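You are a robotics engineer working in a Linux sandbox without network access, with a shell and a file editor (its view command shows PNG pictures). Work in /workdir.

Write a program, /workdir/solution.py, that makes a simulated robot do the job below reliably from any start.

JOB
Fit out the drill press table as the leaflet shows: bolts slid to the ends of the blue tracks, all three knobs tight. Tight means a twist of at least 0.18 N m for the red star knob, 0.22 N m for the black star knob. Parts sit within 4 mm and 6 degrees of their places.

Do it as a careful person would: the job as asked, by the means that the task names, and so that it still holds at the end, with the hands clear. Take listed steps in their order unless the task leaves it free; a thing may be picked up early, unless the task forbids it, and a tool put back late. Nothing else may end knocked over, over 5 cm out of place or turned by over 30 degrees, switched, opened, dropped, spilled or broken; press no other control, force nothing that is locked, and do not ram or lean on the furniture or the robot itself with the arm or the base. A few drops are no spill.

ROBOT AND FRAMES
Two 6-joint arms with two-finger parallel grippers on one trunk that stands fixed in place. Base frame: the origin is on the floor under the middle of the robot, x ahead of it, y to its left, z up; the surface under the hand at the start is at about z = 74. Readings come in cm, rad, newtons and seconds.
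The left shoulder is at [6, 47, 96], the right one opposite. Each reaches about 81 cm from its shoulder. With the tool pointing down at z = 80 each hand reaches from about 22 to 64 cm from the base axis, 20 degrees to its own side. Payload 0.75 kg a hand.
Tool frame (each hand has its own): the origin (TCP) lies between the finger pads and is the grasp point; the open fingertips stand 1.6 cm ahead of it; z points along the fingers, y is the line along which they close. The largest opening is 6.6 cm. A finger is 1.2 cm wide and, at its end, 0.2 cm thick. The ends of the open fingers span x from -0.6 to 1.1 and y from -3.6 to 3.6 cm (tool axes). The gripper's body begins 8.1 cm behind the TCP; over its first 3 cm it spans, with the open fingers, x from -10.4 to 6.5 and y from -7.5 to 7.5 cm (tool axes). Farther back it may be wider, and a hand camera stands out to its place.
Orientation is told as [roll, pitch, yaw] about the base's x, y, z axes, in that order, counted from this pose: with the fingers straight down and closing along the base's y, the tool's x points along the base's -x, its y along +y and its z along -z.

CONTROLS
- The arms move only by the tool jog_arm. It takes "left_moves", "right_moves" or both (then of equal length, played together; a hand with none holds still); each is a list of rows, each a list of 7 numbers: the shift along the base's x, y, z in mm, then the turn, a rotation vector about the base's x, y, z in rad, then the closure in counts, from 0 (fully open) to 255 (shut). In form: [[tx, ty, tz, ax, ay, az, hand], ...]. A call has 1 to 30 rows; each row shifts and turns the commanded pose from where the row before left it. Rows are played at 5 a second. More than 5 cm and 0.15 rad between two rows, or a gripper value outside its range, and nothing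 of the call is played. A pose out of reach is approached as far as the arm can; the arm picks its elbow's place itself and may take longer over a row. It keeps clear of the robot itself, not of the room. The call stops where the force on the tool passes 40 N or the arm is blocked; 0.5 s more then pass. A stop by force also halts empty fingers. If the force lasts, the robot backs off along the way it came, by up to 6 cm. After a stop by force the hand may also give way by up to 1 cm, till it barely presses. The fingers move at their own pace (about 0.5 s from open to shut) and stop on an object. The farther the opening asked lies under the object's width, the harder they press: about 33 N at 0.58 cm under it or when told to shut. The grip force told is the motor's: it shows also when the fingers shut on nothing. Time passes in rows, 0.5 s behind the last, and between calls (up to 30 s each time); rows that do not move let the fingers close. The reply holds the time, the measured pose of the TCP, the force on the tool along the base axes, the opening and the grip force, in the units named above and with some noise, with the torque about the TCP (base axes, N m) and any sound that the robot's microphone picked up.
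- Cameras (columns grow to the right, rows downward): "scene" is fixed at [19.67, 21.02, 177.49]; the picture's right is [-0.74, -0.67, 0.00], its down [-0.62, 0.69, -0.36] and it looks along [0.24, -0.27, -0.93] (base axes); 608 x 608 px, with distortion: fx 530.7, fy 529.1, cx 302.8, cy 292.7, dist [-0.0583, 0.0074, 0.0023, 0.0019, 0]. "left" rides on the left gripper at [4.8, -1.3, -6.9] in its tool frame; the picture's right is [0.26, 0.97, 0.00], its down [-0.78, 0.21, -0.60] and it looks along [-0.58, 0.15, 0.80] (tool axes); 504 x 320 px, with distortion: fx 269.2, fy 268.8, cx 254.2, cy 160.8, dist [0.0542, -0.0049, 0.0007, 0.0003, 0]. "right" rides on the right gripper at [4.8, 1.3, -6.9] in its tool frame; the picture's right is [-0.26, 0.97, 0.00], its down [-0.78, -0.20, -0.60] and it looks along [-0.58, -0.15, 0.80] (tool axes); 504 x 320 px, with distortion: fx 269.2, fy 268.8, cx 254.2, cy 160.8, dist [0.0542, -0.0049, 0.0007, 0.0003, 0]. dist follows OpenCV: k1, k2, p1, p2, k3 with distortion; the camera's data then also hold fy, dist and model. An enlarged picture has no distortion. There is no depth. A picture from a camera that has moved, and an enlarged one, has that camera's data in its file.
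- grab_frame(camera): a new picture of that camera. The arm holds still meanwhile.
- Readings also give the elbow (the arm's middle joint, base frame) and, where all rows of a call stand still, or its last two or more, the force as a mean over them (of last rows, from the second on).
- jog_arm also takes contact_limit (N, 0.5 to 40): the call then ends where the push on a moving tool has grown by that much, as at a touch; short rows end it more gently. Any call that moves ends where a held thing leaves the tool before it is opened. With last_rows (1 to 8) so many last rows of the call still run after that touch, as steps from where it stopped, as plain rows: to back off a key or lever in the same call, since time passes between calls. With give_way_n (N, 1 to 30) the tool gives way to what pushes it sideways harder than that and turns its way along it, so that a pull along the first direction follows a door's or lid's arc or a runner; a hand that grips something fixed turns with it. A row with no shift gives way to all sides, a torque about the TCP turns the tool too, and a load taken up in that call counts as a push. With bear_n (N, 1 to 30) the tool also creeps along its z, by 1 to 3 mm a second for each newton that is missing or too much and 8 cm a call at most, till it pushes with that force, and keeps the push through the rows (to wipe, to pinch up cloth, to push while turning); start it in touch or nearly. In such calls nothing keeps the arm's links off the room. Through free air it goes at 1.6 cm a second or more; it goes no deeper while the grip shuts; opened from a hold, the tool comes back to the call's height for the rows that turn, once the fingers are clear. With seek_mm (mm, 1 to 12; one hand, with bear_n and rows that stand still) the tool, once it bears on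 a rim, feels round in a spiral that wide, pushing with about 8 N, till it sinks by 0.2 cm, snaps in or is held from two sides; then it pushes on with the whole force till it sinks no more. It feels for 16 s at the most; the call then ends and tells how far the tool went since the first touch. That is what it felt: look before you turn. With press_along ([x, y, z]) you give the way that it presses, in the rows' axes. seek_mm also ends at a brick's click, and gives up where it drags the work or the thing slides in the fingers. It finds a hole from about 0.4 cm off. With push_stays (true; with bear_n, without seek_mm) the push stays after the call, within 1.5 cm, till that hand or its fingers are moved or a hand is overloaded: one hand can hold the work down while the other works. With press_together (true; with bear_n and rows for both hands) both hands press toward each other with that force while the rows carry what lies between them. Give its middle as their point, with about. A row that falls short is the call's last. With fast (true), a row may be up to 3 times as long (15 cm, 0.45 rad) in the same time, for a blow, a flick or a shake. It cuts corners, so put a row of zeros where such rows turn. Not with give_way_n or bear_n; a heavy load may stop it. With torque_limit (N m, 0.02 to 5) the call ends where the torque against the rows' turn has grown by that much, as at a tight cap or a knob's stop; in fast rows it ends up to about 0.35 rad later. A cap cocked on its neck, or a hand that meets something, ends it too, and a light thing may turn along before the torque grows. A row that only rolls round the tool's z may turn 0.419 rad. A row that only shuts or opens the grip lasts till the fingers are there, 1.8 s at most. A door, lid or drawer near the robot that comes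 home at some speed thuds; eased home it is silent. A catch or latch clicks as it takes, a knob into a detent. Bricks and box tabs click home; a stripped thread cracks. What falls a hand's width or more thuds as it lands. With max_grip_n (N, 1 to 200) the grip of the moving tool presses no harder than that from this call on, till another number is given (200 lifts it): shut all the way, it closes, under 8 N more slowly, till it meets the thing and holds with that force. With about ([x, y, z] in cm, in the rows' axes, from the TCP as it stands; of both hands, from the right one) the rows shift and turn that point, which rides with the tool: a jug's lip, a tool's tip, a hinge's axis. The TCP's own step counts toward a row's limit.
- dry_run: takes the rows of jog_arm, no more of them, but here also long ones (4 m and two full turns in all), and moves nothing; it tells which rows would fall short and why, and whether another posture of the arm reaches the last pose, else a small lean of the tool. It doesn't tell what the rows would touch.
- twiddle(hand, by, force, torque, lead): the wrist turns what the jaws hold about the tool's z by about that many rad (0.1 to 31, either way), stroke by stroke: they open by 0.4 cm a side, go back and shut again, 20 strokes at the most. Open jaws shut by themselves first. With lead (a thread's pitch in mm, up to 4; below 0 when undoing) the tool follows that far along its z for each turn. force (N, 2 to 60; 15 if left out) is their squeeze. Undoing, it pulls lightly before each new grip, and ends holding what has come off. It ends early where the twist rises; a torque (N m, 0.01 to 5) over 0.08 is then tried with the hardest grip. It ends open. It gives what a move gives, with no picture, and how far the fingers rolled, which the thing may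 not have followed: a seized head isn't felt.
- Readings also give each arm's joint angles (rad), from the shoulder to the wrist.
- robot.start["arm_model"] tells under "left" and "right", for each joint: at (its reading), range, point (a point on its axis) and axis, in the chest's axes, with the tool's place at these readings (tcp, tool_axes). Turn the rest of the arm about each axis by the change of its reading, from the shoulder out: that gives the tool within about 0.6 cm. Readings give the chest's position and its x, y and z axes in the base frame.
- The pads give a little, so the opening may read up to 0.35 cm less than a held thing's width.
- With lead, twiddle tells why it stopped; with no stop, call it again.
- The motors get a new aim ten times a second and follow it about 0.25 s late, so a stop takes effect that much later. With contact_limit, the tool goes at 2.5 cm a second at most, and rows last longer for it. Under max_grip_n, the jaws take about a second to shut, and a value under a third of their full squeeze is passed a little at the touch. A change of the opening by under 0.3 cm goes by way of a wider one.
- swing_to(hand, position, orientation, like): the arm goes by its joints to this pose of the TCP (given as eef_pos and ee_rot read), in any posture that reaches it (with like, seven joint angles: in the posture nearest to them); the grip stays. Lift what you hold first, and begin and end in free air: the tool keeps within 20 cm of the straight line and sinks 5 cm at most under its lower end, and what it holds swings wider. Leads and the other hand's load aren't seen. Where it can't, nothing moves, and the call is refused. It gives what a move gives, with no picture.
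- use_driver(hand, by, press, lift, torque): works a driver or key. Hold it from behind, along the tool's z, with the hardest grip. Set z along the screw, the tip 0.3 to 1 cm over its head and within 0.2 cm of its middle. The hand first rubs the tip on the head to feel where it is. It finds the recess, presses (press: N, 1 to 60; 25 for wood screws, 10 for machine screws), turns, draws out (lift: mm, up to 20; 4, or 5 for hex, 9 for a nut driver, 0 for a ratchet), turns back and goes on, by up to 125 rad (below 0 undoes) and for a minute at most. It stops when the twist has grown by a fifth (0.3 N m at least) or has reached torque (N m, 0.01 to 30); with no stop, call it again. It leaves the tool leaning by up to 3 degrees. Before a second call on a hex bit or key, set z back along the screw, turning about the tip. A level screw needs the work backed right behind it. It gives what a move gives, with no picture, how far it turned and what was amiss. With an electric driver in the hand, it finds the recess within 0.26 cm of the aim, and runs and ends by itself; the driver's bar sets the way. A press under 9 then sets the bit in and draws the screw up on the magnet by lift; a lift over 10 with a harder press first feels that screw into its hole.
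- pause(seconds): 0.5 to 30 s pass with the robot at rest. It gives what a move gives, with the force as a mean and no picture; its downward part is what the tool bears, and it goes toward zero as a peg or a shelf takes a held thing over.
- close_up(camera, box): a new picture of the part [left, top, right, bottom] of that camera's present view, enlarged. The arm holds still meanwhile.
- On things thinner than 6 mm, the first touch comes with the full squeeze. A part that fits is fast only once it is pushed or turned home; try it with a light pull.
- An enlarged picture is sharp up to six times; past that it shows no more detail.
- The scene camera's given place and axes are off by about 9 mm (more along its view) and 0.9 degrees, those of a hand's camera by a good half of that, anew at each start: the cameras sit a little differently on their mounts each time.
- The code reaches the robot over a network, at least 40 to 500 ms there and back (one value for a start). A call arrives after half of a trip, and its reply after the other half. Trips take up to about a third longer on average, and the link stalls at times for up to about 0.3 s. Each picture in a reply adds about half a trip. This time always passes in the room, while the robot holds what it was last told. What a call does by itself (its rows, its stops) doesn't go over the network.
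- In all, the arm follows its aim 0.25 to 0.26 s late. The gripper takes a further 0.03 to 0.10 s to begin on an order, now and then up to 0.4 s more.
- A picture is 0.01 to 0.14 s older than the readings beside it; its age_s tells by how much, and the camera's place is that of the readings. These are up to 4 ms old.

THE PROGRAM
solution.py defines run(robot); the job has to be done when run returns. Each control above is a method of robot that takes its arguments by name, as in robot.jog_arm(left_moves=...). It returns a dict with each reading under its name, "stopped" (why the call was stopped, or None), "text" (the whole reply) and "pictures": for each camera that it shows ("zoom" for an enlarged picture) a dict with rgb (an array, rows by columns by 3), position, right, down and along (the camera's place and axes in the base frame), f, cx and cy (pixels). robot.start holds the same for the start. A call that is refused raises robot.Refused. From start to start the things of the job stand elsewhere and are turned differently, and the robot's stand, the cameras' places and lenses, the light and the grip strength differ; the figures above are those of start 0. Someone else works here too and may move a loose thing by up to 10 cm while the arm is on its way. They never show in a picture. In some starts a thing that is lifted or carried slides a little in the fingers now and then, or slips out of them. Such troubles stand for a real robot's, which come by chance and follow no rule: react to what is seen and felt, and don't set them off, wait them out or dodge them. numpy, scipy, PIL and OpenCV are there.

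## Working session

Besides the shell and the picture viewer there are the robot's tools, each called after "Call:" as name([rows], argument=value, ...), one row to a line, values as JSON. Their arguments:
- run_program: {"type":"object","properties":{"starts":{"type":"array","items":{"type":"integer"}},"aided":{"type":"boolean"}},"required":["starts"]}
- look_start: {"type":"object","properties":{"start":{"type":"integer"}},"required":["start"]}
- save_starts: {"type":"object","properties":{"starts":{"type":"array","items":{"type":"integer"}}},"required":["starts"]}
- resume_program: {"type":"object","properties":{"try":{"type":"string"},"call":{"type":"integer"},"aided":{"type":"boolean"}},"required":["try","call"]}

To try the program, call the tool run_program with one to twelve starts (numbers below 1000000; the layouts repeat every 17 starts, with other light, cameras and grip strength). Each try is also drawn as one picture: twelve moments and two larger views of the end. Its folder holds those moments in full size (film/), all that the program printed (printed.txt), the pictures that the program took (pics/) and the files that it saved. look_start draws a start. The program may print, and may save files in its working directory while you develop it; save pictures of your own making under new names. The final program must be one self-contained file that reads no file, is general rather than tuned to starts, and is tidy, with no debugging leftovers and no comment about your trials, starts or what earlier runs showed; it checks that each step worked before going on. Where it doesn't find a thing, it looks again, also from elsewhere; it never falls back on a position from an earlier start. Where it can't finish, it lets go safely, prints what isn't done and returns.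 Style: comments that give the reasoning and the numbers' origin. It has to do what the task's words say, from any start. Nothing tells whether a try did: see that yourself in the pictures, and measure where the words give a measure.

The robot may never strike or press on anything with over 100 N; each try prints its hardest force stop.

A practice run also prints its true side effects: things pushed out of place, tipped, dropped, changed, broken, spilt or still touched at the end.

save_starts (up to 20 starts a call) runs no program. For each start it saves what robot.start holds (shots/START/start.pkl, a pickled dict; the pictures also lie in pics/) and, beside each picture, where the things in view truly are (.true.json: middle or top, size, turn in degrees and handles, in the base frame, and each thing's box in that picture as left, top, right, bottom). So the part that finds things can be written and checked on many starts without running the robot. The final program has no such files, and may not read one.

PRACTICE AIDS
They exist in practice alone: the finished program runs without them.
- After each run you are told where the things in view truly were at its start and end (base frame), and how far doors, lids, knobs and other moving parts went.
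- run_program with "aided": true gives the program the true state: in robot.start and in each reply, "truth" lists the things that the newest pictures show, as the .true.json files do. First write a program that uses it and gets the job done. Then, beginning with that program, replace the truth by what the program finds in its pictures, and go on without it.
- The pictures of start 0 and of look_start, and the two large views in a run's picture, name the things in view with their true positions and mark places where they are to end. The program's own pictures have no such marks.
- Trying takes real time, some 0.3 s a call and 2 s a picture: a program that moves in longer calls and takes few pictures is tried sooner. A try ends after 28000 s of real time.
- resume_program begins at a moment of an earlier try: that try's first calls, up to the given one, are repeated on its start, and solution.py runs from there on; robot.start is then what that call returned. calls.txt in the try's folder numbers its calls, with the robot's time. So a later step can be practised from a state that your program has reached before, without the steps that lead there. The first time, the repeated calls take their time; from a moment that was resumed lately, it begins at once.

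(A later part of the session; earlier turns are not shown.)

```bash
cd /workdir && wc -l src/*.py && cat src/a_base.py src/b_solid.py src/c_parts.py
```

```text
   121 src/a_base.py
   155 src/b_solid.py
   122 src/c_parts.py
   212 src/d_edges.py
   163 src/dev.py
   167 src/e_belief.py
    28 src/exp13.py
    21 src/exp14.py
    23 src/exp15.py
    65 src/exp6.py
    22 src/exp7.py
    25 src/exp8.py
    34 src/exp9.py
   315 src/f_arm.py
    79 src/g_search.py
   243 src/h_cell.py
   298 src/i_handle.py
   152 src/j_plan.py
   389 src/k_job.py
  2634 total
"""Fit out the drill press table: bolts, insert, fence, washers, knobs, stop block.

The arms are soft and read some degrees off, while the fits leave about a
millimetre. So nothing is placed by the readings alone:
- Every part has a model of solids. Its edges are matched to the pictures, and
  one Kalman filter holds the parts' poses, the joints' offsets and the
  cameras' mounts.
- The joints stick. So moves are made in joint space, each command leading its
  joint by its friction, and fine moves keep all joints sliding to the end.
- The table is first slid to a place where the hands reach all of its seats.

Lengths are in cm and angles in rad. A pose is a 4 x 4 matrix.
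"""
import contextlib
import functools
import itertools

import cv2
import numpy as np
from scipy import ndimage
from scipy.spatial import ConvexHull, cKDTree
from scipy.spatial.transform import Rotation

BENCH = 74.0  # height of the bench top, from the task
UP = np.array([0.0, 0.0, 1.0])
DOWN = np.diag([-1.0, 1.0, -1.0])  # the tool's axes at zero roll, pitch and yaw


class Failed(Exception):
    """A step did not work; the message says what was found."""


class Lost(Failed):
    """A thing is not where it was thought to be."""

    def __init__(self, thing):
        super().__init__(f"the {thing.name} is not where it was")
        thing.doubted = True


# ---------------------------------------------------------------- poses

def norm(v):
    return np.linalg.norm(v, axis=-1)


def unit(v):
    return np.asarray(v, float) / (norm(v)[..., None] + 1e-12)


def wrap(angle, period=2 * np.pi):
    return (angle + period / 2) % period - period / 2


def turn(vector):
    return cv2.Rodrigues(np.asarray(vector, float))[0]


def turn_of(matrix):
    return Rotation.from_matrix(matrix).as_rotvec()


def pose(axes=np.eye(3), place=(0, 0, 0)):
    result = np.eye(4)
    result[:3, :3], result[:3, 3] = axes, place
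    return result


def shift(x=0.0, y=0.0, z=0.0):
    return pose(place=(x, y, z))


def level(x, y, z, yaw):
    return pose(turn(UP * yaw), (x, y, z))


def spread_over(T, shifts):
    """Copies of a pose, moved in the room by each of the shifts."""
    result = np.tile(T, (len(shifts), 1, 1))
    result[:, :3, 3] += shifts
    return result


def grid(xs, ys):
    """Level points, one for each pair of an x and a y."""
    return np.stack(np.meshgrid(xs, ys, [0.0], indexing="ij"), -1)[:, :, 0]


def inset(points, outline):
    """How far each point lies inside a convex outline that runs counterclockwise."""
    inward = unit(np.cross(UP, np.roll(outline, -1, 0) - outline))
    return (points @ inward.T - (outline * inward).sum(1)).min(-1)


def yaw_of(T):
    return np.arctan2(T[1, 0], T[0, 0])


def inv(T):
    return pose(T[:3, :3].T, -T[:3, :3].T @ T[:3, 3])


def apply(T, points):
    return np.asarray(points, float) @ T[:3, :3].T + T[:3, 3]


def step(six):
    """The small motion (shift, rotation vector) as a pose."""
    return pose(turn(six[3:]), six[:3])


def step_of(T):
    return np.r_[T[:3, 3], turn_of(T[:3, :3])]


def squared(columns):
    """The rotation nearest to three rounded axes."""
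    u, _, v = np.linalg.svd(np.array(columns, float).T)
    return u @ v


# ---------------------------------------------------------------- solids

# A colour is (mean log brightness, log red/green, log blue/green), measured in
# pictures against the bench mat beside it, so light and colour cast drop out.
# The last number is how far the brightness strays. Steel is grey on top, but
# its sides mirror the room, and may be brighter or darker than anything.
COLOURS = {
    "bench": (0.0, 0.0, 0.0, 0.2), "birch": (0.45, 0.2, -0.15, 0.2),
    "pocket": (0.1, 0.2, -0.17, 0.3), "blue": (-0.03, -0.5, 0.39, 0.2),
    "slot": (-0.35, -0.5, 0.4, 0.3), "cherry": (0.17, 0.5, -0.24, 0.2),
    "scale": (0.25, 0.26, -1.2, 0.25), "fibre": (0.09, 0.37, -0.22, 0.2),
    "walnut": (-0.14, 0.34, -0.06, 0.2), "bore": (-0.8, 0.45, -0.3, 0.5),
    "grey": (0.35, 0.08, 0.08, 0.2), "recess": (-0.4, 0.07, 0.1, 0.4),
    "steel": (0.4, 0.08, 0.09, 0.45), "mirror": (0.4, 0.08, 0.09, 1.0),
    "brass": (-0.1, 0.32, -0.54, 0.3),
    "black": (-0.8, 0.1, 0.07, 0.3), "red": (-0.35, 1.25, 0.0, 0.25),
    "gold": (0.3, 0.3, -0.5, 0.35), "thread": (-0.8, 0.55, -0.65, 0.5),
    "finger": (-0.6, 0.14, 0.03, 0.7), "paper": (0.75, 0.08, 0.05, 0.2),
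}
PAINT = {name: i for i, name in enumerate(COLOURS)}
PALETTE = np.array(list(COLOURS.values()))
# Side faces are darker than tops by this much; the rounded knobs show no such edge.
SHADE = np.array([0 if name in ("black", "red", "mirror") else 0.5 for name in COLOURS])
FAR = 1e6  # the depth of a ray that hits nothing


class Prism:
    """A convex solid between two level polygons, corners counterclockwise.

    A cut is taken away from the shape's other solids and paints what it bares.
    A solid that is not sharp hides things, but its edges are not looked for.
    A telling one must be found, as it alone shows which way round its shape is.
    """

    def __init__(self, outline, z0, z1, colour, top=None, cut=False, sharp=True, telling=False):
        self.paint, self.cut, self.sharp, self.telling = PAINT[colour], cut, sharp, telling
        low = np.c_[outline, np.full(len(outline), z0)]
        high = np.c_[outline if top is None else top, np.full(len(outline), z1)]
        sides = unit(np.cross(np.roll(low, -1, 0) - low, high - low))
        self.normals = np.r_[sides, [UP, -UP]]
        self.offsets = np.r_[(sides * low).sum(1), z1, -z0]
        self.corners = np.r_[low, high]
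        self.lines = [np.array(line) for a, b in
                      ((low, np.roll(low, -1, 0)), (high, np.roll(high, -1, 0)), (low, high))
                      for line in zip(a, b)]

    def edges(self, eye):
        return self.lines

    def distance(self, points):
        """A lower bound on the nearest point's distance; below zero if one is inside."""
        return (points @ self.normals.T - self.offsets).max(1).min(initial=FAR)

    def span(self, eye, rays):
        """Where each ray enters and leaves, and the normals that face it there."""
        rate = rays @ self.normals.T
        depth = (self.offsets - self.normals @ eye) / np.where(abs(rate) < 1e-9, 1e-9, rate)
        enter, leave = np.where(rate < 0, depth, -FAR), np.where(rate >= 0, depth, FAR)
        return (enter.max(1), leave.min(1),
                self.normals[enter.argmax(1)], -self.normals[leave.argmin(1)])


class Round(Prism):
    """An upright cylinder."""

    def __init__(self, radius, z0, z1, colour, at=(0, 0), **kind):
        self.radius, self.at, self.heights = radius, np.array(at, float), (z0, z1)
        x, y = at
        super().__init__(rectangle(x - radius, x + radius, y - radius, y + radius),
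                         z0, z1, colour, **kind)

    def rim(self, angles, z):
        return np.c_[self.at + self.radius * np.c_[np.cos(angles), np.sin(angles)],
                     np.broadcast_to(z, len(angles))]

    def edges(self, eye):
        rims = [self.rim(np.linspace(k, k + 1, 13) * np.pi / 2, z)
                for z in self.heights for k in range(4)]
        away = eye[:2] - self.at
        if norm(away) <= self.radius:
            return rims
        towards, half = np.arctan2(away[1], away[0]), np.arccos(self.radius / norm(away))
        return rims + [self.rim(np.full(2, towards + s * half), self.heights) for s in (-1, 1)]

    def span(self, eye, rays):
        enter, leave, front, back = super().span(eye, rays)
        away, flat = eye[:2] - self.at, rays[:, :2]
        a, b = (flat * flat).sum(1) + 1e-12, flat @ away
        root = b * b - a * (away @ away - self.radius ** 2)
        near, far = ((-b + s * np.sqrt(abs(root))) / a for s in (-1, 1))
        out = [np.c_[(away + flat * t[:, None]) / self.radius, 0 * t] for t in (near, far)]
        return (np.where(root > 0, np.maximum(enter, near), FAR), np.minimum(leave, far),
                np.where((near > enter)[:, None], out[0], front),
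                np.where((far < leave)[:, None], -out[1], back))


def rectangle(x0, x1, y0, y1):
    x0, x1, y0, y1 = *sorted((x0, x1)), *sorted((y0, y1))
    return np.array([(x0, y0), (x1, y0), (x1, y1), (x0, y1)], float)


def block(length, width, z0, z1, colour, at=(0, 0), **kind):
    return Prism(rectangle(-length / 2, length / 2, -width / 2, width / 2) + at,
                 z0, z1, colour, **kind)


class Shape:
    """Solids less cuts. It looks the same after a turn by its period."""

    def __init__(self, solids, period=2 * np.pi):
        self.solids, self.period = solids, period
        corners = np.concatenate([s.corners for s in solids if not s.cut])
        self.low, self.high = corners.min(0), corners.max(0)
        self.hull = Prism(rectangle(self.low[0], self.high[0], self.low[1], self.high[1]),
                          self.low[2], self.high[2], "bench")
        self.radius = norm(corners[:, :2]).max()
        self.top = self.from_above(min(0.8, self.radius / 5), 0)[0]

    def from_above(self, pitch, border):
        """Points on the top surface, their paints, and the points of the border around."""
        axes = [np.linspace(a - border + 0.01, b + border - 0.01,
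                            int((b - a + 2 * border) / pitch) + 2)
                for a, b in zip(self.low[:2], self.high[:2])]
        points = grid(*axes).reshape(-1, 3)
        depth, paint, _ = self.cast(1e4 * UP, points / 1e4 - UP)
        hit = depth < FAR
        points[hit, 2] = 1e4 - depth[hit]
        return points[hit], paint[hit], points[~hit]

    def cast(self, eye, rays):
        """The depth, paint and normal that each ray meets first."""
        depth, paint = np.full(len(rays), FAR), np.zeros(len(rays), int)
        normal = np.tile(UP, (len(rays), 1))
        enter, leave = self.hull.span(eye, rays)[:2]
        near = np.flatnonzero((enter <= leave) & (leave > 0))
        if not len(near):
            return depth, paint, normal
        spans = [(s, s.span(eye, rays[near])) for s in self.solids]
        cuts = [(s.paint, span) for s, span in spans if s.cut]
        for solid, (enter, leave, facing, _) in spans:
            if solid.cut:
                continue
            colour = np.full(len(near), solid.paint)
            for cut_paint, (begin, end, _, wall) in cuts * 2:  # twice: cuts overlap
                inside = (begin <= enter) & (enter < end)
                if inside.any():
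                    enter = np.where(inside, end, enter)
                    facing = np.where(inside[:, None], wall, facing)
                    colour[inside] = cut_paint
            hit = (0 < enter) & (enter < leave) & (enter < depth[near])
            depth[near[hit]], paint[near[hit]] = enter[hit], colour[hit]
            normal[near[hit]] = facing[hit]
        return depth, paint, normal


# ---------------------------------------------------------------- parts
# Sizes are measured in enlarged pictures and in the leaflet's view from above.
# Each part's origin is the middle of its foot. The table's x runs along the
# fence, and its y along the tracks, from their mouths to their ends.

SKIN = 0.002  # lets a cut or an inlay break the surface that it lies in
TABLE_TOP = 2.4
TRACK_X, TRACK_MOUTH, TRACK_END = 9.5, -9.5, 7.44
CHANNEL_FLOOR, CHANNEL_ROOF = TABLE_TOP - 0.82, TABLE_TOP - 0.28
POCKET_Y, POCKET_WIDTH, POCKET_FLOOR = -1.2, 5.74, 1.0
BOLT_LENGTH, HEAD_LENGTH, HEAD_HEIGHT = 5.4, 2.4, 0.35
FENCE_Y = TRACK_END - HEAD_LENGTH / 2  # where the bolts stand when they are home
FENCE_TOP, STUD_X, STUD_TOP = 3.6, 2.5, 5.6
BLOCK_ROOF, BLOCK_TOP = 2.62, 3.8
WASHER_TOP, KNOB_TOP = 0.25, 2.2
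BOARD_TOP, BOLT_SEAT, RIB_TOP = 1.4, 0.5, 2.2


def table_shape():
    top, at = TABLE_TOP, (0, POCKET_Y)
    solids = [block(28, 19, 0, top, "birch")]
    for length, width in ((POCKET_WIDTH, POCKET_WIDTH), (9.36, 2.36)):
        # The rim's 1 mm chamfer is as bright as the top; the edge shows below it.
        solids += [block(length, width, POCKET_FLOOR, top - 0.1, "pocket", at, cut=True),
                   block(length, width, top - 0.1 - SKIN, top + SKIN, "birch", at, cut=True,
                         sharp=False, top=at + rectangle(-0.5, 0.5, -0.5, 0.5)
                         * (length + 0.2, width + 0.2))]
    for x in (-TRACK_X, TRACK_X):
        def strip(half, out, end=TRACK_END):
            return rectangle(x - half, x + half, TRACK_MOUTH - out, end)
        flare = strip(0.6, 2 * SKIN, TRACK_MOUTH + 0.45)
        flare[2:, 0] = x + 0.43, x - 0.43
        solids += [Prism(strip(0.955, SKIN), top - 0.95, top + SKIN, "blue"),
                   Prism(strip(0.87, 2 * SKIN), CHANNEL_FLOOR, CHANNEL_ROOF, "slot", cut=True),
                   Prism(strip(0.435, 2 * SKIN), CHANNEL_ROOF - SKIN, top + 2 * SKIN, "slot",
                         cut=True),
                   Prism(flare, CHANNEL_ROOF - SKIN, top + 2 * SKIN, "slot", cut=True)]
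    return Shape(solids)


def octagon(radius):
    angles = np.arange(8) * np.pi / 4
    return radius * np.c_[np.cos(angles), np.sin(angles)]


def rod(radius, z0, z1, at=(0, 0), **kind):
    """A threaded rod with a chamfered, flat end."""
    return [Round(radius, z0, z1 - 0.18, "mirror", at, **kind),
            Prism(at + octagon(radius), z1 - 0.18, z1 - SKIN, "mirror",
                  top=at + octagon(radius - 0.1), sharp=False),
            Round(radius - 0.1, z1 - SKIN, z1, "steel", at, **kind)]


def bolt_shape():
    nose = [(0.65, 0.75), (0.25, HEAD_LENGTH / 2), (-0.25, HEAD_LENGTH / 2), (-0.65, 0.75)]
    head = np.r_[nose, -np.array(nose)]
    return Shape([Prism(head, 0, HEAD_HEIGHT - SKIN, "mirror"),
                  Prism(head, HEAD_HEIGHT - SKIN, HEAD_HEIGHT, "steel"),
                  *rod(0.395, HEAD_HEIGHT, BOLT_LENGTH)], np.pi)


def fence_shape():
    solids = [block(28, 4, 0, FENCE_TOP, "cherry"),
              block(27.2, 2 * SKIN, 2.04, 3.26, "scale", (0, -2)),
              *rod(0.29, FENCE_TOP, STUD_TOP, (STUD_X, 0), telling=True)]
    sunk = FENCE_TOP - 0.18
    for at in ((-TRACK_X, 0), (TRACK_X, 0)):  # the holes are countersunk
        solids += [Prism(at + octagon(0.5), sunk - SKIN, FENCE_TOP + SKIN, "cherry",
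                         top=at + octagon(0.75), cut=True, sharp=False),
                   Round(0.455, -SKIN, sunk, "bore", at, cut=True)]
    return Shape(solids)


def knob_shape(radius, hub, ring, colour):
    """A star of six barrel-shaped lobes on a hub, with a brass thread that shows on top."""
    solids = [Round(0.76 * radius, 1.0, KNOB_TOP, colour, sharp=False),
              Round(hub, 0, 1.0, colour),
              Round(ring, 0, KNOB_TOP + SKIN, "gold"),
              Round(0.81 * ring, -SKIN, KNOB_TOP + 2 * SKIN, "thread", cut=True)]
    for a in np.arange(6) * np.pi / 3:
        solids.append(Round(radius / 4, 1.15, 1.87, colour,
                            0.75 * radius * np.array([np.cos(a), np.sin(a)])))
    return Shape(solids, np.pi / 3)


TABLE, BOLT, FENCE = table_shape(), bolt_shape(), fence_shape()
BLACK_KNOB, RED_KNOB = knob_shape(2.0, 0.92, 0.543, "black"), knob_shape(1.5, 0.8, 0.44, "red")
INSERT = Shape([block(5.6, 5.6, 0, TABLE_TOP - POCKET_FLOOR, "fibre")], np.pi / 2)
WASHER = Shape([Round(1.2, 0, WASHER_TOP, "brass"),
                Round(0.47, -SKIN, WASHER_TOP + SKIN, "brass", cut=True)], np.pi / 12)
STOP_BLOCK = Shape([block(3.6, 6.4, 0, BLOCK_TOP, "walnut"),
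                    block(3.6 + SKIN, 4.2, -SKIN, BLOCK_ROOF, "walnut", cut=True),
                    Round(0.365, BLOCK_ROOF - SKIN, BLOCK_TOP + SKIN, "bore", cut=True)], np.pi)
BOLT_PLACES, WASHER_PLACES = (-7.5, -2.5), (2.5, 7.5)  # along the hardware board
BOARD = Shape([block(20, 6, 0, BOARD_TOP, "grey")]
              + [block(1.52, 2.62, BOLT_SEAT, BOARD_TOP + SKIN, "recess", (x, 0), cut=True)
                 for x in BOLT_PLACES]
              + [block(0.96, 5.0, BOARD_TOP, RIB_TOP, "grey", (x, 0)) for x in WASHER_PLACES])
LEAFLET = Shape([Prism(rectangle(-21, 21, -0.1, 0.1), 0, 26.5, "paper",  # A3, leaning back
                       top=rectangle(-21, 21, 13.3, 13.5))])

DECKS = {TABLE: TABLE_TOP, FENCE: FENCE_TOP, BOARD: BOARD_TOP}  # where a thing may come to lie

TIP = 1.6  # the fingertips' lead on the TCP, from the task
TIP_ENDS = np.array([(-0.05, 0, TIP), (0.94, 0, TIP)])


@functools.lru_cache(64)
def jaws_shape(gap):
    """Both fingers in the tool's axes: wedges, as fitted to their outline at three openings."""
    def section(z, side):
        back = TIP - z
        return rectangle(TIP_ENDS[0, 0] - 0.348 * back, TIP_ENDS[1, 0] + 0.203 * back,
                         side * (gap / 2 + 0.094 * back), side * (gap / 2 + 0.145 + 0.426 * back))
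    return Shape([Prism(section(z0, side), z0, z1, "finger", top=section(z1, side), sharp=z1 > 0)
                  for z0, z1 in ((-1.5, TIP), (-6, -1.5)) for side in (-1, 1)])


# The gripper's body, as the task gives it, and the camera on its side.
HAND = [Prism(rectangle(-10.4, 6.5, -7.5, 7.5), -22, -8.1, "finger"),
        Prism(rectangle(2.8, 7.0, -3.5, 3.5), -8.1, -6.0, "finger")]
```

```bash
cd /workdir && cat src/d_edges.py src/e_belief.py
```

```text
# ---------------------------------------------------------------- pictures

def colour_of(rgb):
    logs = np.log(np.maximum(rgb, 0) + 6)  # the 6 tames the grain in the blacks
    return np.stack([logs.mean(-1), logs[..., 0] - logs[..., 1],
                     logs[..., 2] - logs[..., 1]], -1)


class Picture:
    """A picture with its lens. The camera's axes are right, down and along."""

    def __init__(self, data, camera):
        self.camera, self.rgb = camera, np.asarray(data["rgb"], np.float32)
        self.size = np.array(self.rgb.shape[1::-1])
        self.f = np.array([data["f"], data.get("fy", data["f"])])
        self.centre = np.array([data["cx"], data["cy"]])
        self.dist = data.get("dist", [0] * 5)
        self.read = pose(squared([data[k] for k in ("right", "down", "along")]),
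                         data["position"])
        self.covered = np.zeros((1, 1), bool)  # a coarse mask of what stands before the lens

    def project(self, points):
        """Pixels of points in the camera's axes; far outside where not in view."""
        z = np.maximum(points[..., 2], 0.5)
        x, y = (np.clip(points[..., i] / z, -1.6, 1.6) for i in (0, 1))
        k1, k2, p1, p2 = self.dist[:4]
        r = x * x + y * y
        gain = 1 + k1 * r + k2 * r * r
        pixels = self.centre + self.f * np.stack(
            [x * gain + 2 * p1 * x * y + p2 * (r + 2 * x * x),
             y * gain + 2 * p2 * x * y + p1 * (r + 2 * y * y)], -1)
        return np.where(points[..., 2:] > 0.5, pixels, -1e4)

    def shows(self, pixels, border=0):
        return ((pixels >= border) & (pixels <= self.size - 1 - border)).all(-1)

    def cover(self, things):
        """Mark the pixels that these things hide, and a margin for their models' errors."""
        pixels = (np.indices((63, 40)).T.reshape(-1, 2) + 0.5) * self.size / (63, 40)
        rays = np.c_[(pixels - self.centre) / self.f, np.ones(len(pixels))]
        rays[:, :2] -= (self.project(rays) - pixels) / self.f  # undoes the distortion
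        depth = render(staged(things, self.camera), rays)[0].reshape(40, 63)
        self.covered = ndimage.binary_dilation(depth < FAR, iterations=2)

    def clear(self, pixels):
        cells = np.clip(pixels / self.size, 0, 0.999)[..., ::-1] * self.covered.shape
        return self.shows(pixels) & ~self.covered[tuple(np.moveaxis(cells.astype(int), -1, 0))]

    def sample(self, pixels):
        pixels = pixels.astype(np.float32)
        return cv2.remap(self.rgb, pixels[..., 0], pixels[..., 1], cv2.INTER_CUBIC,
                         borderMode=cv2.BORDER_REPLICATE)


def staged(things, camera, x=None):
    """A scene for a camera: each known thing's shape, its pose in the camera and its up."""
    back = inv(camera.pose(x))
    return [(t.shape, back @ t.pose(x), t.pose(x)[2, :3]) for t in things if t.known]


def render(scene, rays):
    """Depth and expected colour along rays."""
    depth, colour = np.full(len(rays), FAR), np.tile(PALETTE[0], (len(rays), 1))
    for shape, T, up in scene:
        d, paint, normal = shape.cast(inv(T)[:3, 3], rays @ T[:3, :3])
        hit = d < depth
        depth[hit], colour[hit] = d[hit], PALETTE[paint[hit]]
        colour[hit, 0] += SHADE[paint[hit]] * (np.maximum(normal[hit] @ up, 0) - 1)
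    return depth, colour


def likeliest(score, covariance, count):
    """The step that scores best for its likelihood, by draws that close in on it."""
    draws, best = np.random.default_rng(0), np.zeros(6)
    root = np.linalg.cholesky(covariance + 1e-12 * np.eye(6))
    for size in (1.0, 0.5, 0.25, 0.12):
        tried = np.r_[[best], best + size * draws.normal(size=(count, 6))]
        best = tried[(score(tried @ root.T, size) - 0.003 * (tried ** 2).sum(1)).argmax()]
    return root @ best


class Patch:
    """The colours that a shape and its surroundings should show, at points strewn over it."""

    WEIGHT = np.array([1, 2.5, 2.5])  # hue counts for more: shadows leave it alone

    def __init__(self, picture, shape, T, scene):
        self.picture, self.T = picture, T
        border = np.array([1, 1, 0]) * (0.5 + 0.1 * shape.radius)
        seen = apply(T, np.random.default_rng(0).uniform(
            shape.low - border, shape.high + border, (500, 3)))
        rays = seen / np.maximum(seen[:, 2:], 0.5)
        depth = shape.cast(inv(T)[:3, 3], rays @ T[:3, :3])[0][:, None]
        self.points = apply(inv(T), np.where(depth < FAR, rays * depth, seen))
        self.colours = render(scene, rays)[1][:, :3] * self.WEIGHT

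    def likeness(self, steps, size=None):
        """How the picture correlates with them after each step; less if little is in view."""
        moved = self.points @ Rotation.from_rotvec(steps[:, 3:]).as_matrix().transpose(0, 2, 1)
        pixels = self.picture.project(apply(self.T, moved + steps[:, None, :3]))
        clear = self.picture.clear(pixels)[..., None]
        a, b = ((c - (c * clear).sum(1, keepdims=True) / (clear.sum(1, keepdims=True) + 1e-6))
                * clear for c in (colour_of(self.picture.sample(pixels)) * self.WEIGHT,
                                  self.colours))
        return ((a * b).sum((1, 2)) / np.sqrt((a * a).sum((1, 2)) * (b * b).sum((1, 2)) + 1e-6)
                * np.minimum(1, clear.mean((1, 2)) / 0.4))


class Edges:
    """Points on those edges of a shape that should show, and where they do show."""

    SPACING = 5  # pixels between points; each is averaged over as many
    FLANK = 2.5  # pixels from an edge at which its two colours are read

    def __init__(self, picture, shape, T, scene):
        self.picture = picture
        outlines = [(s, line) for s in shape.solids if s.sharp for line in s.edges(inv(T)[:3, 3])]
        points, along, lines = self.strew(outlines, T)
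        seen = apply(T, points)
        pixels = picture.project(seen)
        along = unit(picture.project(apply(T, points + 0.01 * along)) - pixels)
        across = np.c_[-along[:, 1], along[:, 0]]
        rays = np.concatenate([seen / seen[:, 2:] + np.c_[across * s / picture.f, 0 * lines]
                               for s in (-self.FLANK, -0.5, 0.5, self.FLANK)])
        depth, colour = render(scene, rays)
        gap = depth.reshape(4, -1)[1:3] - seen[:, 2]
        far_a, a, b, far_b = colour.reshape(4, -1, 4)
        # Kept: not hidden, with a contrast, and with no other edge close beside it.
        keep = ((gap.min(0) > -0.3) & (gap.min(0) < 0.3) & (abs(b - a).max(1) > 0.17)
                & (abs(far_a - a).max(1) < 0.2) & (abs(far_b - b).max(1) < 0.2))
        self.points, self.lines, self.pixels = points[keep], lines[keep], pixels[keep]
        self.across, self.depth = across[keep], seen[keep, 2]
        self.contrast = (b - a)[keep, :3]
        self.stray = np.hypot(a[keep, 3], b[keep, 3])
        self.telling = np.array([s.telling for s, _ in outlines])[self.lines]

    def strew(self, outlines, T):
        picture, found = self.picture, [np.zeros((0, 7))]
        for number, (_, line) in enumerate(outlines):
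            if len(line) == 2:  # in pieces, since one end may lie far out of view
                line = np.linspace(*line, 25)
            pixels = picture.project(apply(T, line))
            inside = picture.shows(pixels, -150)
            run = np.r_[0, np.cumsum(norm(np.diff(pixels, axis=0)) * inside[1:] * inside[:-1])]
            count = int(run[-1] / self.SPACING + 0.5)
            if count:
                at = (np.arange(count) + 0.5) * run[-1] / count
                i = np.searchsorted(run, at) - 1
                piece = line[i + 1] - line[i]
                found.append(np.c_[line[i] + piece * ((at - run[i]) / np.diff(run)[i])[:, None],
                                   unit(piece), np.full(count, number)])
        found = np.concatenate(found)
        found = found[picture.shows(picture.project(apply(T, found[:, :3])), 5)]
        return found[:, :3], found[:, 3:6], found[:, 6].astype(int)

    def slopes(self, T):
        """Pixels across each edge for a small step of the shape, in its own axes."""
        seen = apply(T, self.points)
        g = self.across * self.picture.f / seen[:, 2:]
        g = np.c_[g, -(g * seen[:, :2]).sum(1) / seen[:, 2]] @ T[:3, :3]
        return np.c_[g, np.cross(self.points, g)]

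    def moved(self, T):
        """Pixels by which each point has moved across its edge with the shape at T."""
        return ((self.picture.project(apply(T, self.points)) - self.pixels) * self.across).sum(1)

    def scan(self, reach):
        """Score the steps in colour within reach pixels of each point, by half pixels."""
        flank = int(2 * self.FLANK)
        s = np.arange(-2 * reach - flank, 2 * reach + flank + 1) / 2
        line = self.pixels[:, None] + self.across[:, None] * s[:, None]
        along = self.across[:, None, ::-1] * (1, -1)
        rgb = sum(self.picture.sample(line + k * along) for k in range(-2, 3)) / 5
        steep = ndimage.convolve1d(norm(np.gradient(rgb, axis=1)), [0.25, 0.5, 0.25], axis=1)
        before, here, after = (steep[:, flank + k:len(s) - flank + k] for k in (-1, 0, 1))
        a, b = rgb[:, :-2 * flank], rgb[:, 2 * flank:]
        found, wanted = colour_of(b) - colour_of(a), self.contrast[:, None]
        # Shade gathers in slots and at a thing's foot. It deepens a step and washes out its hue.
        deeper = np.maximum(0, (found[..., 0] - wanted[..., 0]) * np.sign(wanted[..., 0]))
        hue = (0.05 + 0.25 * abs(wanted[..., 1:]).max(-1) + self.stray[:, None] ** 3 / 2
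               + 0.1 * deeper)
        spread = np.stack([self.stray[:, None] + 0.25 * abs(wanted[..., 0]) + 0.6 * deeper,
                           hue, hue], -1)
        agrees = np.where(self.stray[:, None] < 1,  # at a mirror, any step will do
                          (found * Patch.WEIGHT * unit(wanted * Patch.WEIGHT)).sum(-1),
                          norm(found * Patch.WEIGHT))
        crisp = here / (norm(b - a) + 10)  # a shadow's border is soft, an edge is not
        self.score = (np.exp(-0.5 * (((found - wanted) / spread) ** 2).sum(-1))
                      * np.clip(agrees / 0.3, 0, 1) * np.clip(crisp / 0.1, 0, 1) ** 2
                      * (here >= before) * (here > after) * (here > 1.5))
        self.offsets = s[flank:-flank] + 0.25 * (before - after) / np.minimum(
            before - 2 * here + after, -1e-6)
        self.reach = reach

    def vote(self, slopes, covariance):
        """The offsets of the likely pose that most points agree on."""
        def votes(steps, size):
            slack = max(3.0, 0.6 * size * self.reach)
            score = ndimage.gaussian_filter1d(ndimage.maximum_filter1d(
                self.score ** 0.5, int(slack), axis=1), slack / 3, axis=1)
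            at = np.rint(2 * (steps @ slopes.T + self.reach)).astype(int)
            return (score[np.arange(len(slopes)), np.clip(at, 0, 4 * self.reach)]
                    * (abs(at - 2 * self.reach) <= 2 * self.reach)).mean(1)
        return slopes @ likeliest(votes, covariance, 600)

    def pick(self, expected, width):
        """The best step near the expected offsets, and whether there is one."""
        grid = np.arange(-2 * self.reach, 2 * self.reach + 1) / 2
        score = self.score * np.exp(-0.5 * ((grid - expected[:, None]) / width) ** 2)
        return self.offsets[np.arange(len(score)), score.argmax(1)], score.max(1) > 0.08


# ---------------------------------------------------------------- belief

class Belief:
    """A Kalman filter over the corrections to all poses and calibrations."""

    def __init__(self):
        self.x, self.P = np.zeros(0), np.zeros((0, 0))

    def add(self, spread):
        slots = len(self.x) + np.arange(len(spread))
        self.x, self.P = np.pad(self.x, (0, len(slots))), np.pad(self.P, (0, len(slots)))
        self.reset(slots, spread)
        return slots

    def reset(self, slots, spread):
        self.x[slots] = self.P[slots] = self.P[:, slots] = 0
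        self.P[slots, slots] = np.square(spread)

    def fade(self, slots, kept, noise):
        self.x[slots] *= kept
        self.P[slots] *= kept
        self.P[:, slots] *= kept
        self.P[np.ix_(slots, slots)] += noise

    def derivative(self, function, x, slots):
        """How a pose steps, in its own axes, with each correction."""
        back, result = inv(function(x)), np.zeros((6, len(x)))
        for i in set(slots):
            T = back @ function(x + 1e-4 * (np.arange(len(x)) == i))
            result[:, i] = np.r_[T[:3, 3], T[2, 1], T[0, 2], T[1, 0]] / 1e-4
        return result

    def updated(self, x, H, misses, weights):
        """The belief after measurements that were linearised at x."""
        A = H.T @ (H * weights[:, None])
        P = np.linalg.solve(np.eye(len(x)) + self.P @ A, self.P)
        return self.x + P @ (H.T @ (weights * misses) + A @ (x - self.x)), (P + P.T) / 2


class Frame:
    """Something with an uncertain pose, in the room or riding on a parent."""

    def __init__(self, belief, base=np.eye(4), spread=np.zeros(6), parent=None):
        self.belief, self.own = belief, belief.add(np.zeros(6))
        self.put(base, spread, parent)

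    def put(self, base, spread, parent=None):
        self.base, self.parent = base, parent
        self.belief.reset(self.own, spread)

    def loosen(self, spread, frame=None):
        """Allow for a slip, given along and about its own axes or those of a pose."""
        T = np.eye(4) if frame is None else inv(self.pose()) @ frame
        R = T[:3, :3]
        root = np.block([[R, np.cross(T[:3, 3], R.T).T], [0 * R, R]]) * spread
        self.belief.fade(self.own, 1.0, root @ root.T)

    def slots(self):
        return np.r_[self.own, self.parent.slots()] if self.parent else self.own

    def local(self, x=None):
        return self.base @ step((self.belief.x if x is None else x)[self.own])

    def pose(self, x=None):
        return self.parent.pose(x) @ self.local(x) if self.parent else self.local(x)


class Thing(Frame):
    """A part of the job. Until it has been found, its place is not known."""

    def __init__(self, belief, name, shape):
        super().__init__(belief)
        self.name, self.shape, self.known = name, shape, False
        self.least = 0.37  # the share of its edges below which it counts as gone
        self.doubted = False  # it was let go of or missed, and has not been seen since

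    def put(self, base, spread, parent=None):
        super().put(base, spread, parent)
        self.known = True

    def resting(self, slack):
        """The spread of a pose that may be off by slack cm, but lies flat on its support."""
        return slack * np.array([1, 1, 0.005, 0.0005, 0.0005, min(0.2, 1 / self.shape.radius)])

    def moves(self):
        """The spreads of its pose if it has stayed put, and if it has been nudged."""
        return self.resting(0.04), self.resting(0.8)

    def supports(self):
        """What it rides on, down to the thing on the bench or the arm."""
        below = self.parent.supports() if isinstance(self.parent, Thing) else []
        return [self.parent, *below] if self.parent else []


def sight(picture, thing, T):
    """Take in that a search found the thing at T, to about 6 mm across the line of sight."""
    belief, camera = thing.belief, picture.camera
    D = belief.derivative(lambda x: inv(camera.pose(x)) @ thing.pose(x), belief.x,
                          np.r_[thing.slots(), camera.slots()])
    miss = step_of(inv(thing.pose()) @ T)
    ray = unit(apply(inv(thing.pose()), camera.pose()[:3, 3]))
    across = np.eye(3) - np.outer(ray, ray)
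    belief.x, belief.P = belief.updated(
        belief.x, np.r_[across @ D[:3], D[5:]],
        np.r_[across @ miss[:3], wrap(miss[5], thing.shape.period)],
        1 / np.array([0.6, 0.6, 0.6, 0.8 / thing.shape.radius]) ** 2)


def align(picture, thing, others):
    """Fit a thing to a picture; the belief is left as it is.

    Returns the share of the expected edge points that were found, or None if
    too little of the thing is in view to tell, and the belief after the fit.
    """
    belief, camera = thing.belief, picture.camera
    slots = np.r_[thing.slots(), camera.slots()]
    things = [thing] + [t for t in others if t is not thing]

    def in_camera(x):
        return inv(camera.pose(x)) @ thing.pose(x)

    def by_edges(x, P):
        for attempt in range(4):
            T = in_camera(x)
            edges = Edges(picture, thing.shape, T, staged(things, camera, x))
            if len(edges.points) < 10:
                return None, x, P
            D, slopes = belief.derivative(in_camera, x, slots), edges.slopes(T)
            covariance = D @ P @ D.T
            doubt = np.sqrt(((slopes @ covariance) * slopes).sum(1).max())
            edges.scan(int(np.clip(3 * doubt, 6 if attempt == 1 else 3, 60)))
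            expected = edges.vote(slopes, covariance) if doubt > 1.5 else np.zeros(len(slopes))
            width = (2.0 + 0.05 * edges.reach, 3.0, 1.5, 1.5)[attempt]
            offsets, found = edges.pick(expected, width)
            # An edge is located to 0.25 px and modelled to 0.12 mm. Its points share
            # these errors, so a whole edge counts as no more than four points.
            sigma = np.hypot(0.25, 0.012 * picture.f[0] / edges.depth)
            count = np.bincount(edges.lines, found)[edges.lines]
            weights = found * np.minimum(1, 4 / (count + 1e-6)) / sigma ** 2
            misses, off = offsets, offsets - expected
            for scale in (width, width / 2, 0, 0):
                robust = 1 / (1 + (off / np.maximum(scale, 2 * sigma)) ** 2)
                x, P = belief.updated(x, slopes @ D, misses, weights * robust)
                misses = off = offsets - edges.moved(in_camera(x))
            if attempt and abs(offsets - misses).max() < 1:
                break
        # Long edges count less in the share, so that a part slid along them is noticed.
        found &= abs(misses) < 0.5 + 2.5 * sigma
        share = np.average(found, weights=np.bincount(edges.lines)[edges.lines] ** -0.5)
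        if edges.telling.sum() > 7:
            # Where there is only wood, its grain passes for a third of these points.
            share = min(share, max(0.01, 1.5 * found[edges.telling].mean() - 0.5))
        return share, x, P

    x, P = belief.x, belief.P
    D = belief.derivative(in_camera, x, slots)
    covariance = D @ P @ D.T + 1e-12 * np.eye(6)
    doubt = np.sqrt(np.diag(covariance) @ np.repeat([0.5, 0.5 * thing.shape.radius ** 2], 3))
    near = 0.05 + 0.025 * thing.shape.radius
    if doubt < 2 * near:
        return by_edges(x, P)
    # Edges are easily mistaken for each other from far off. So the colours lead the way too.
    patch = Patch(picture, thing.shape, in_camera(x),
                  staged([t for t in things if t is thing or t.name != "fingers"], camera))
    jump = P @ D.T @ np.linalg.solve(covariance, likeliest(patch.likeness, covariance, 400))
    led = by_edges(x + jump, P * (near / doubt) ** 2)
    return led if (led[0] or 0) > 0.8 else max(led, by_edges(x, P), key=lambda fit: fit[0] or 0)
```

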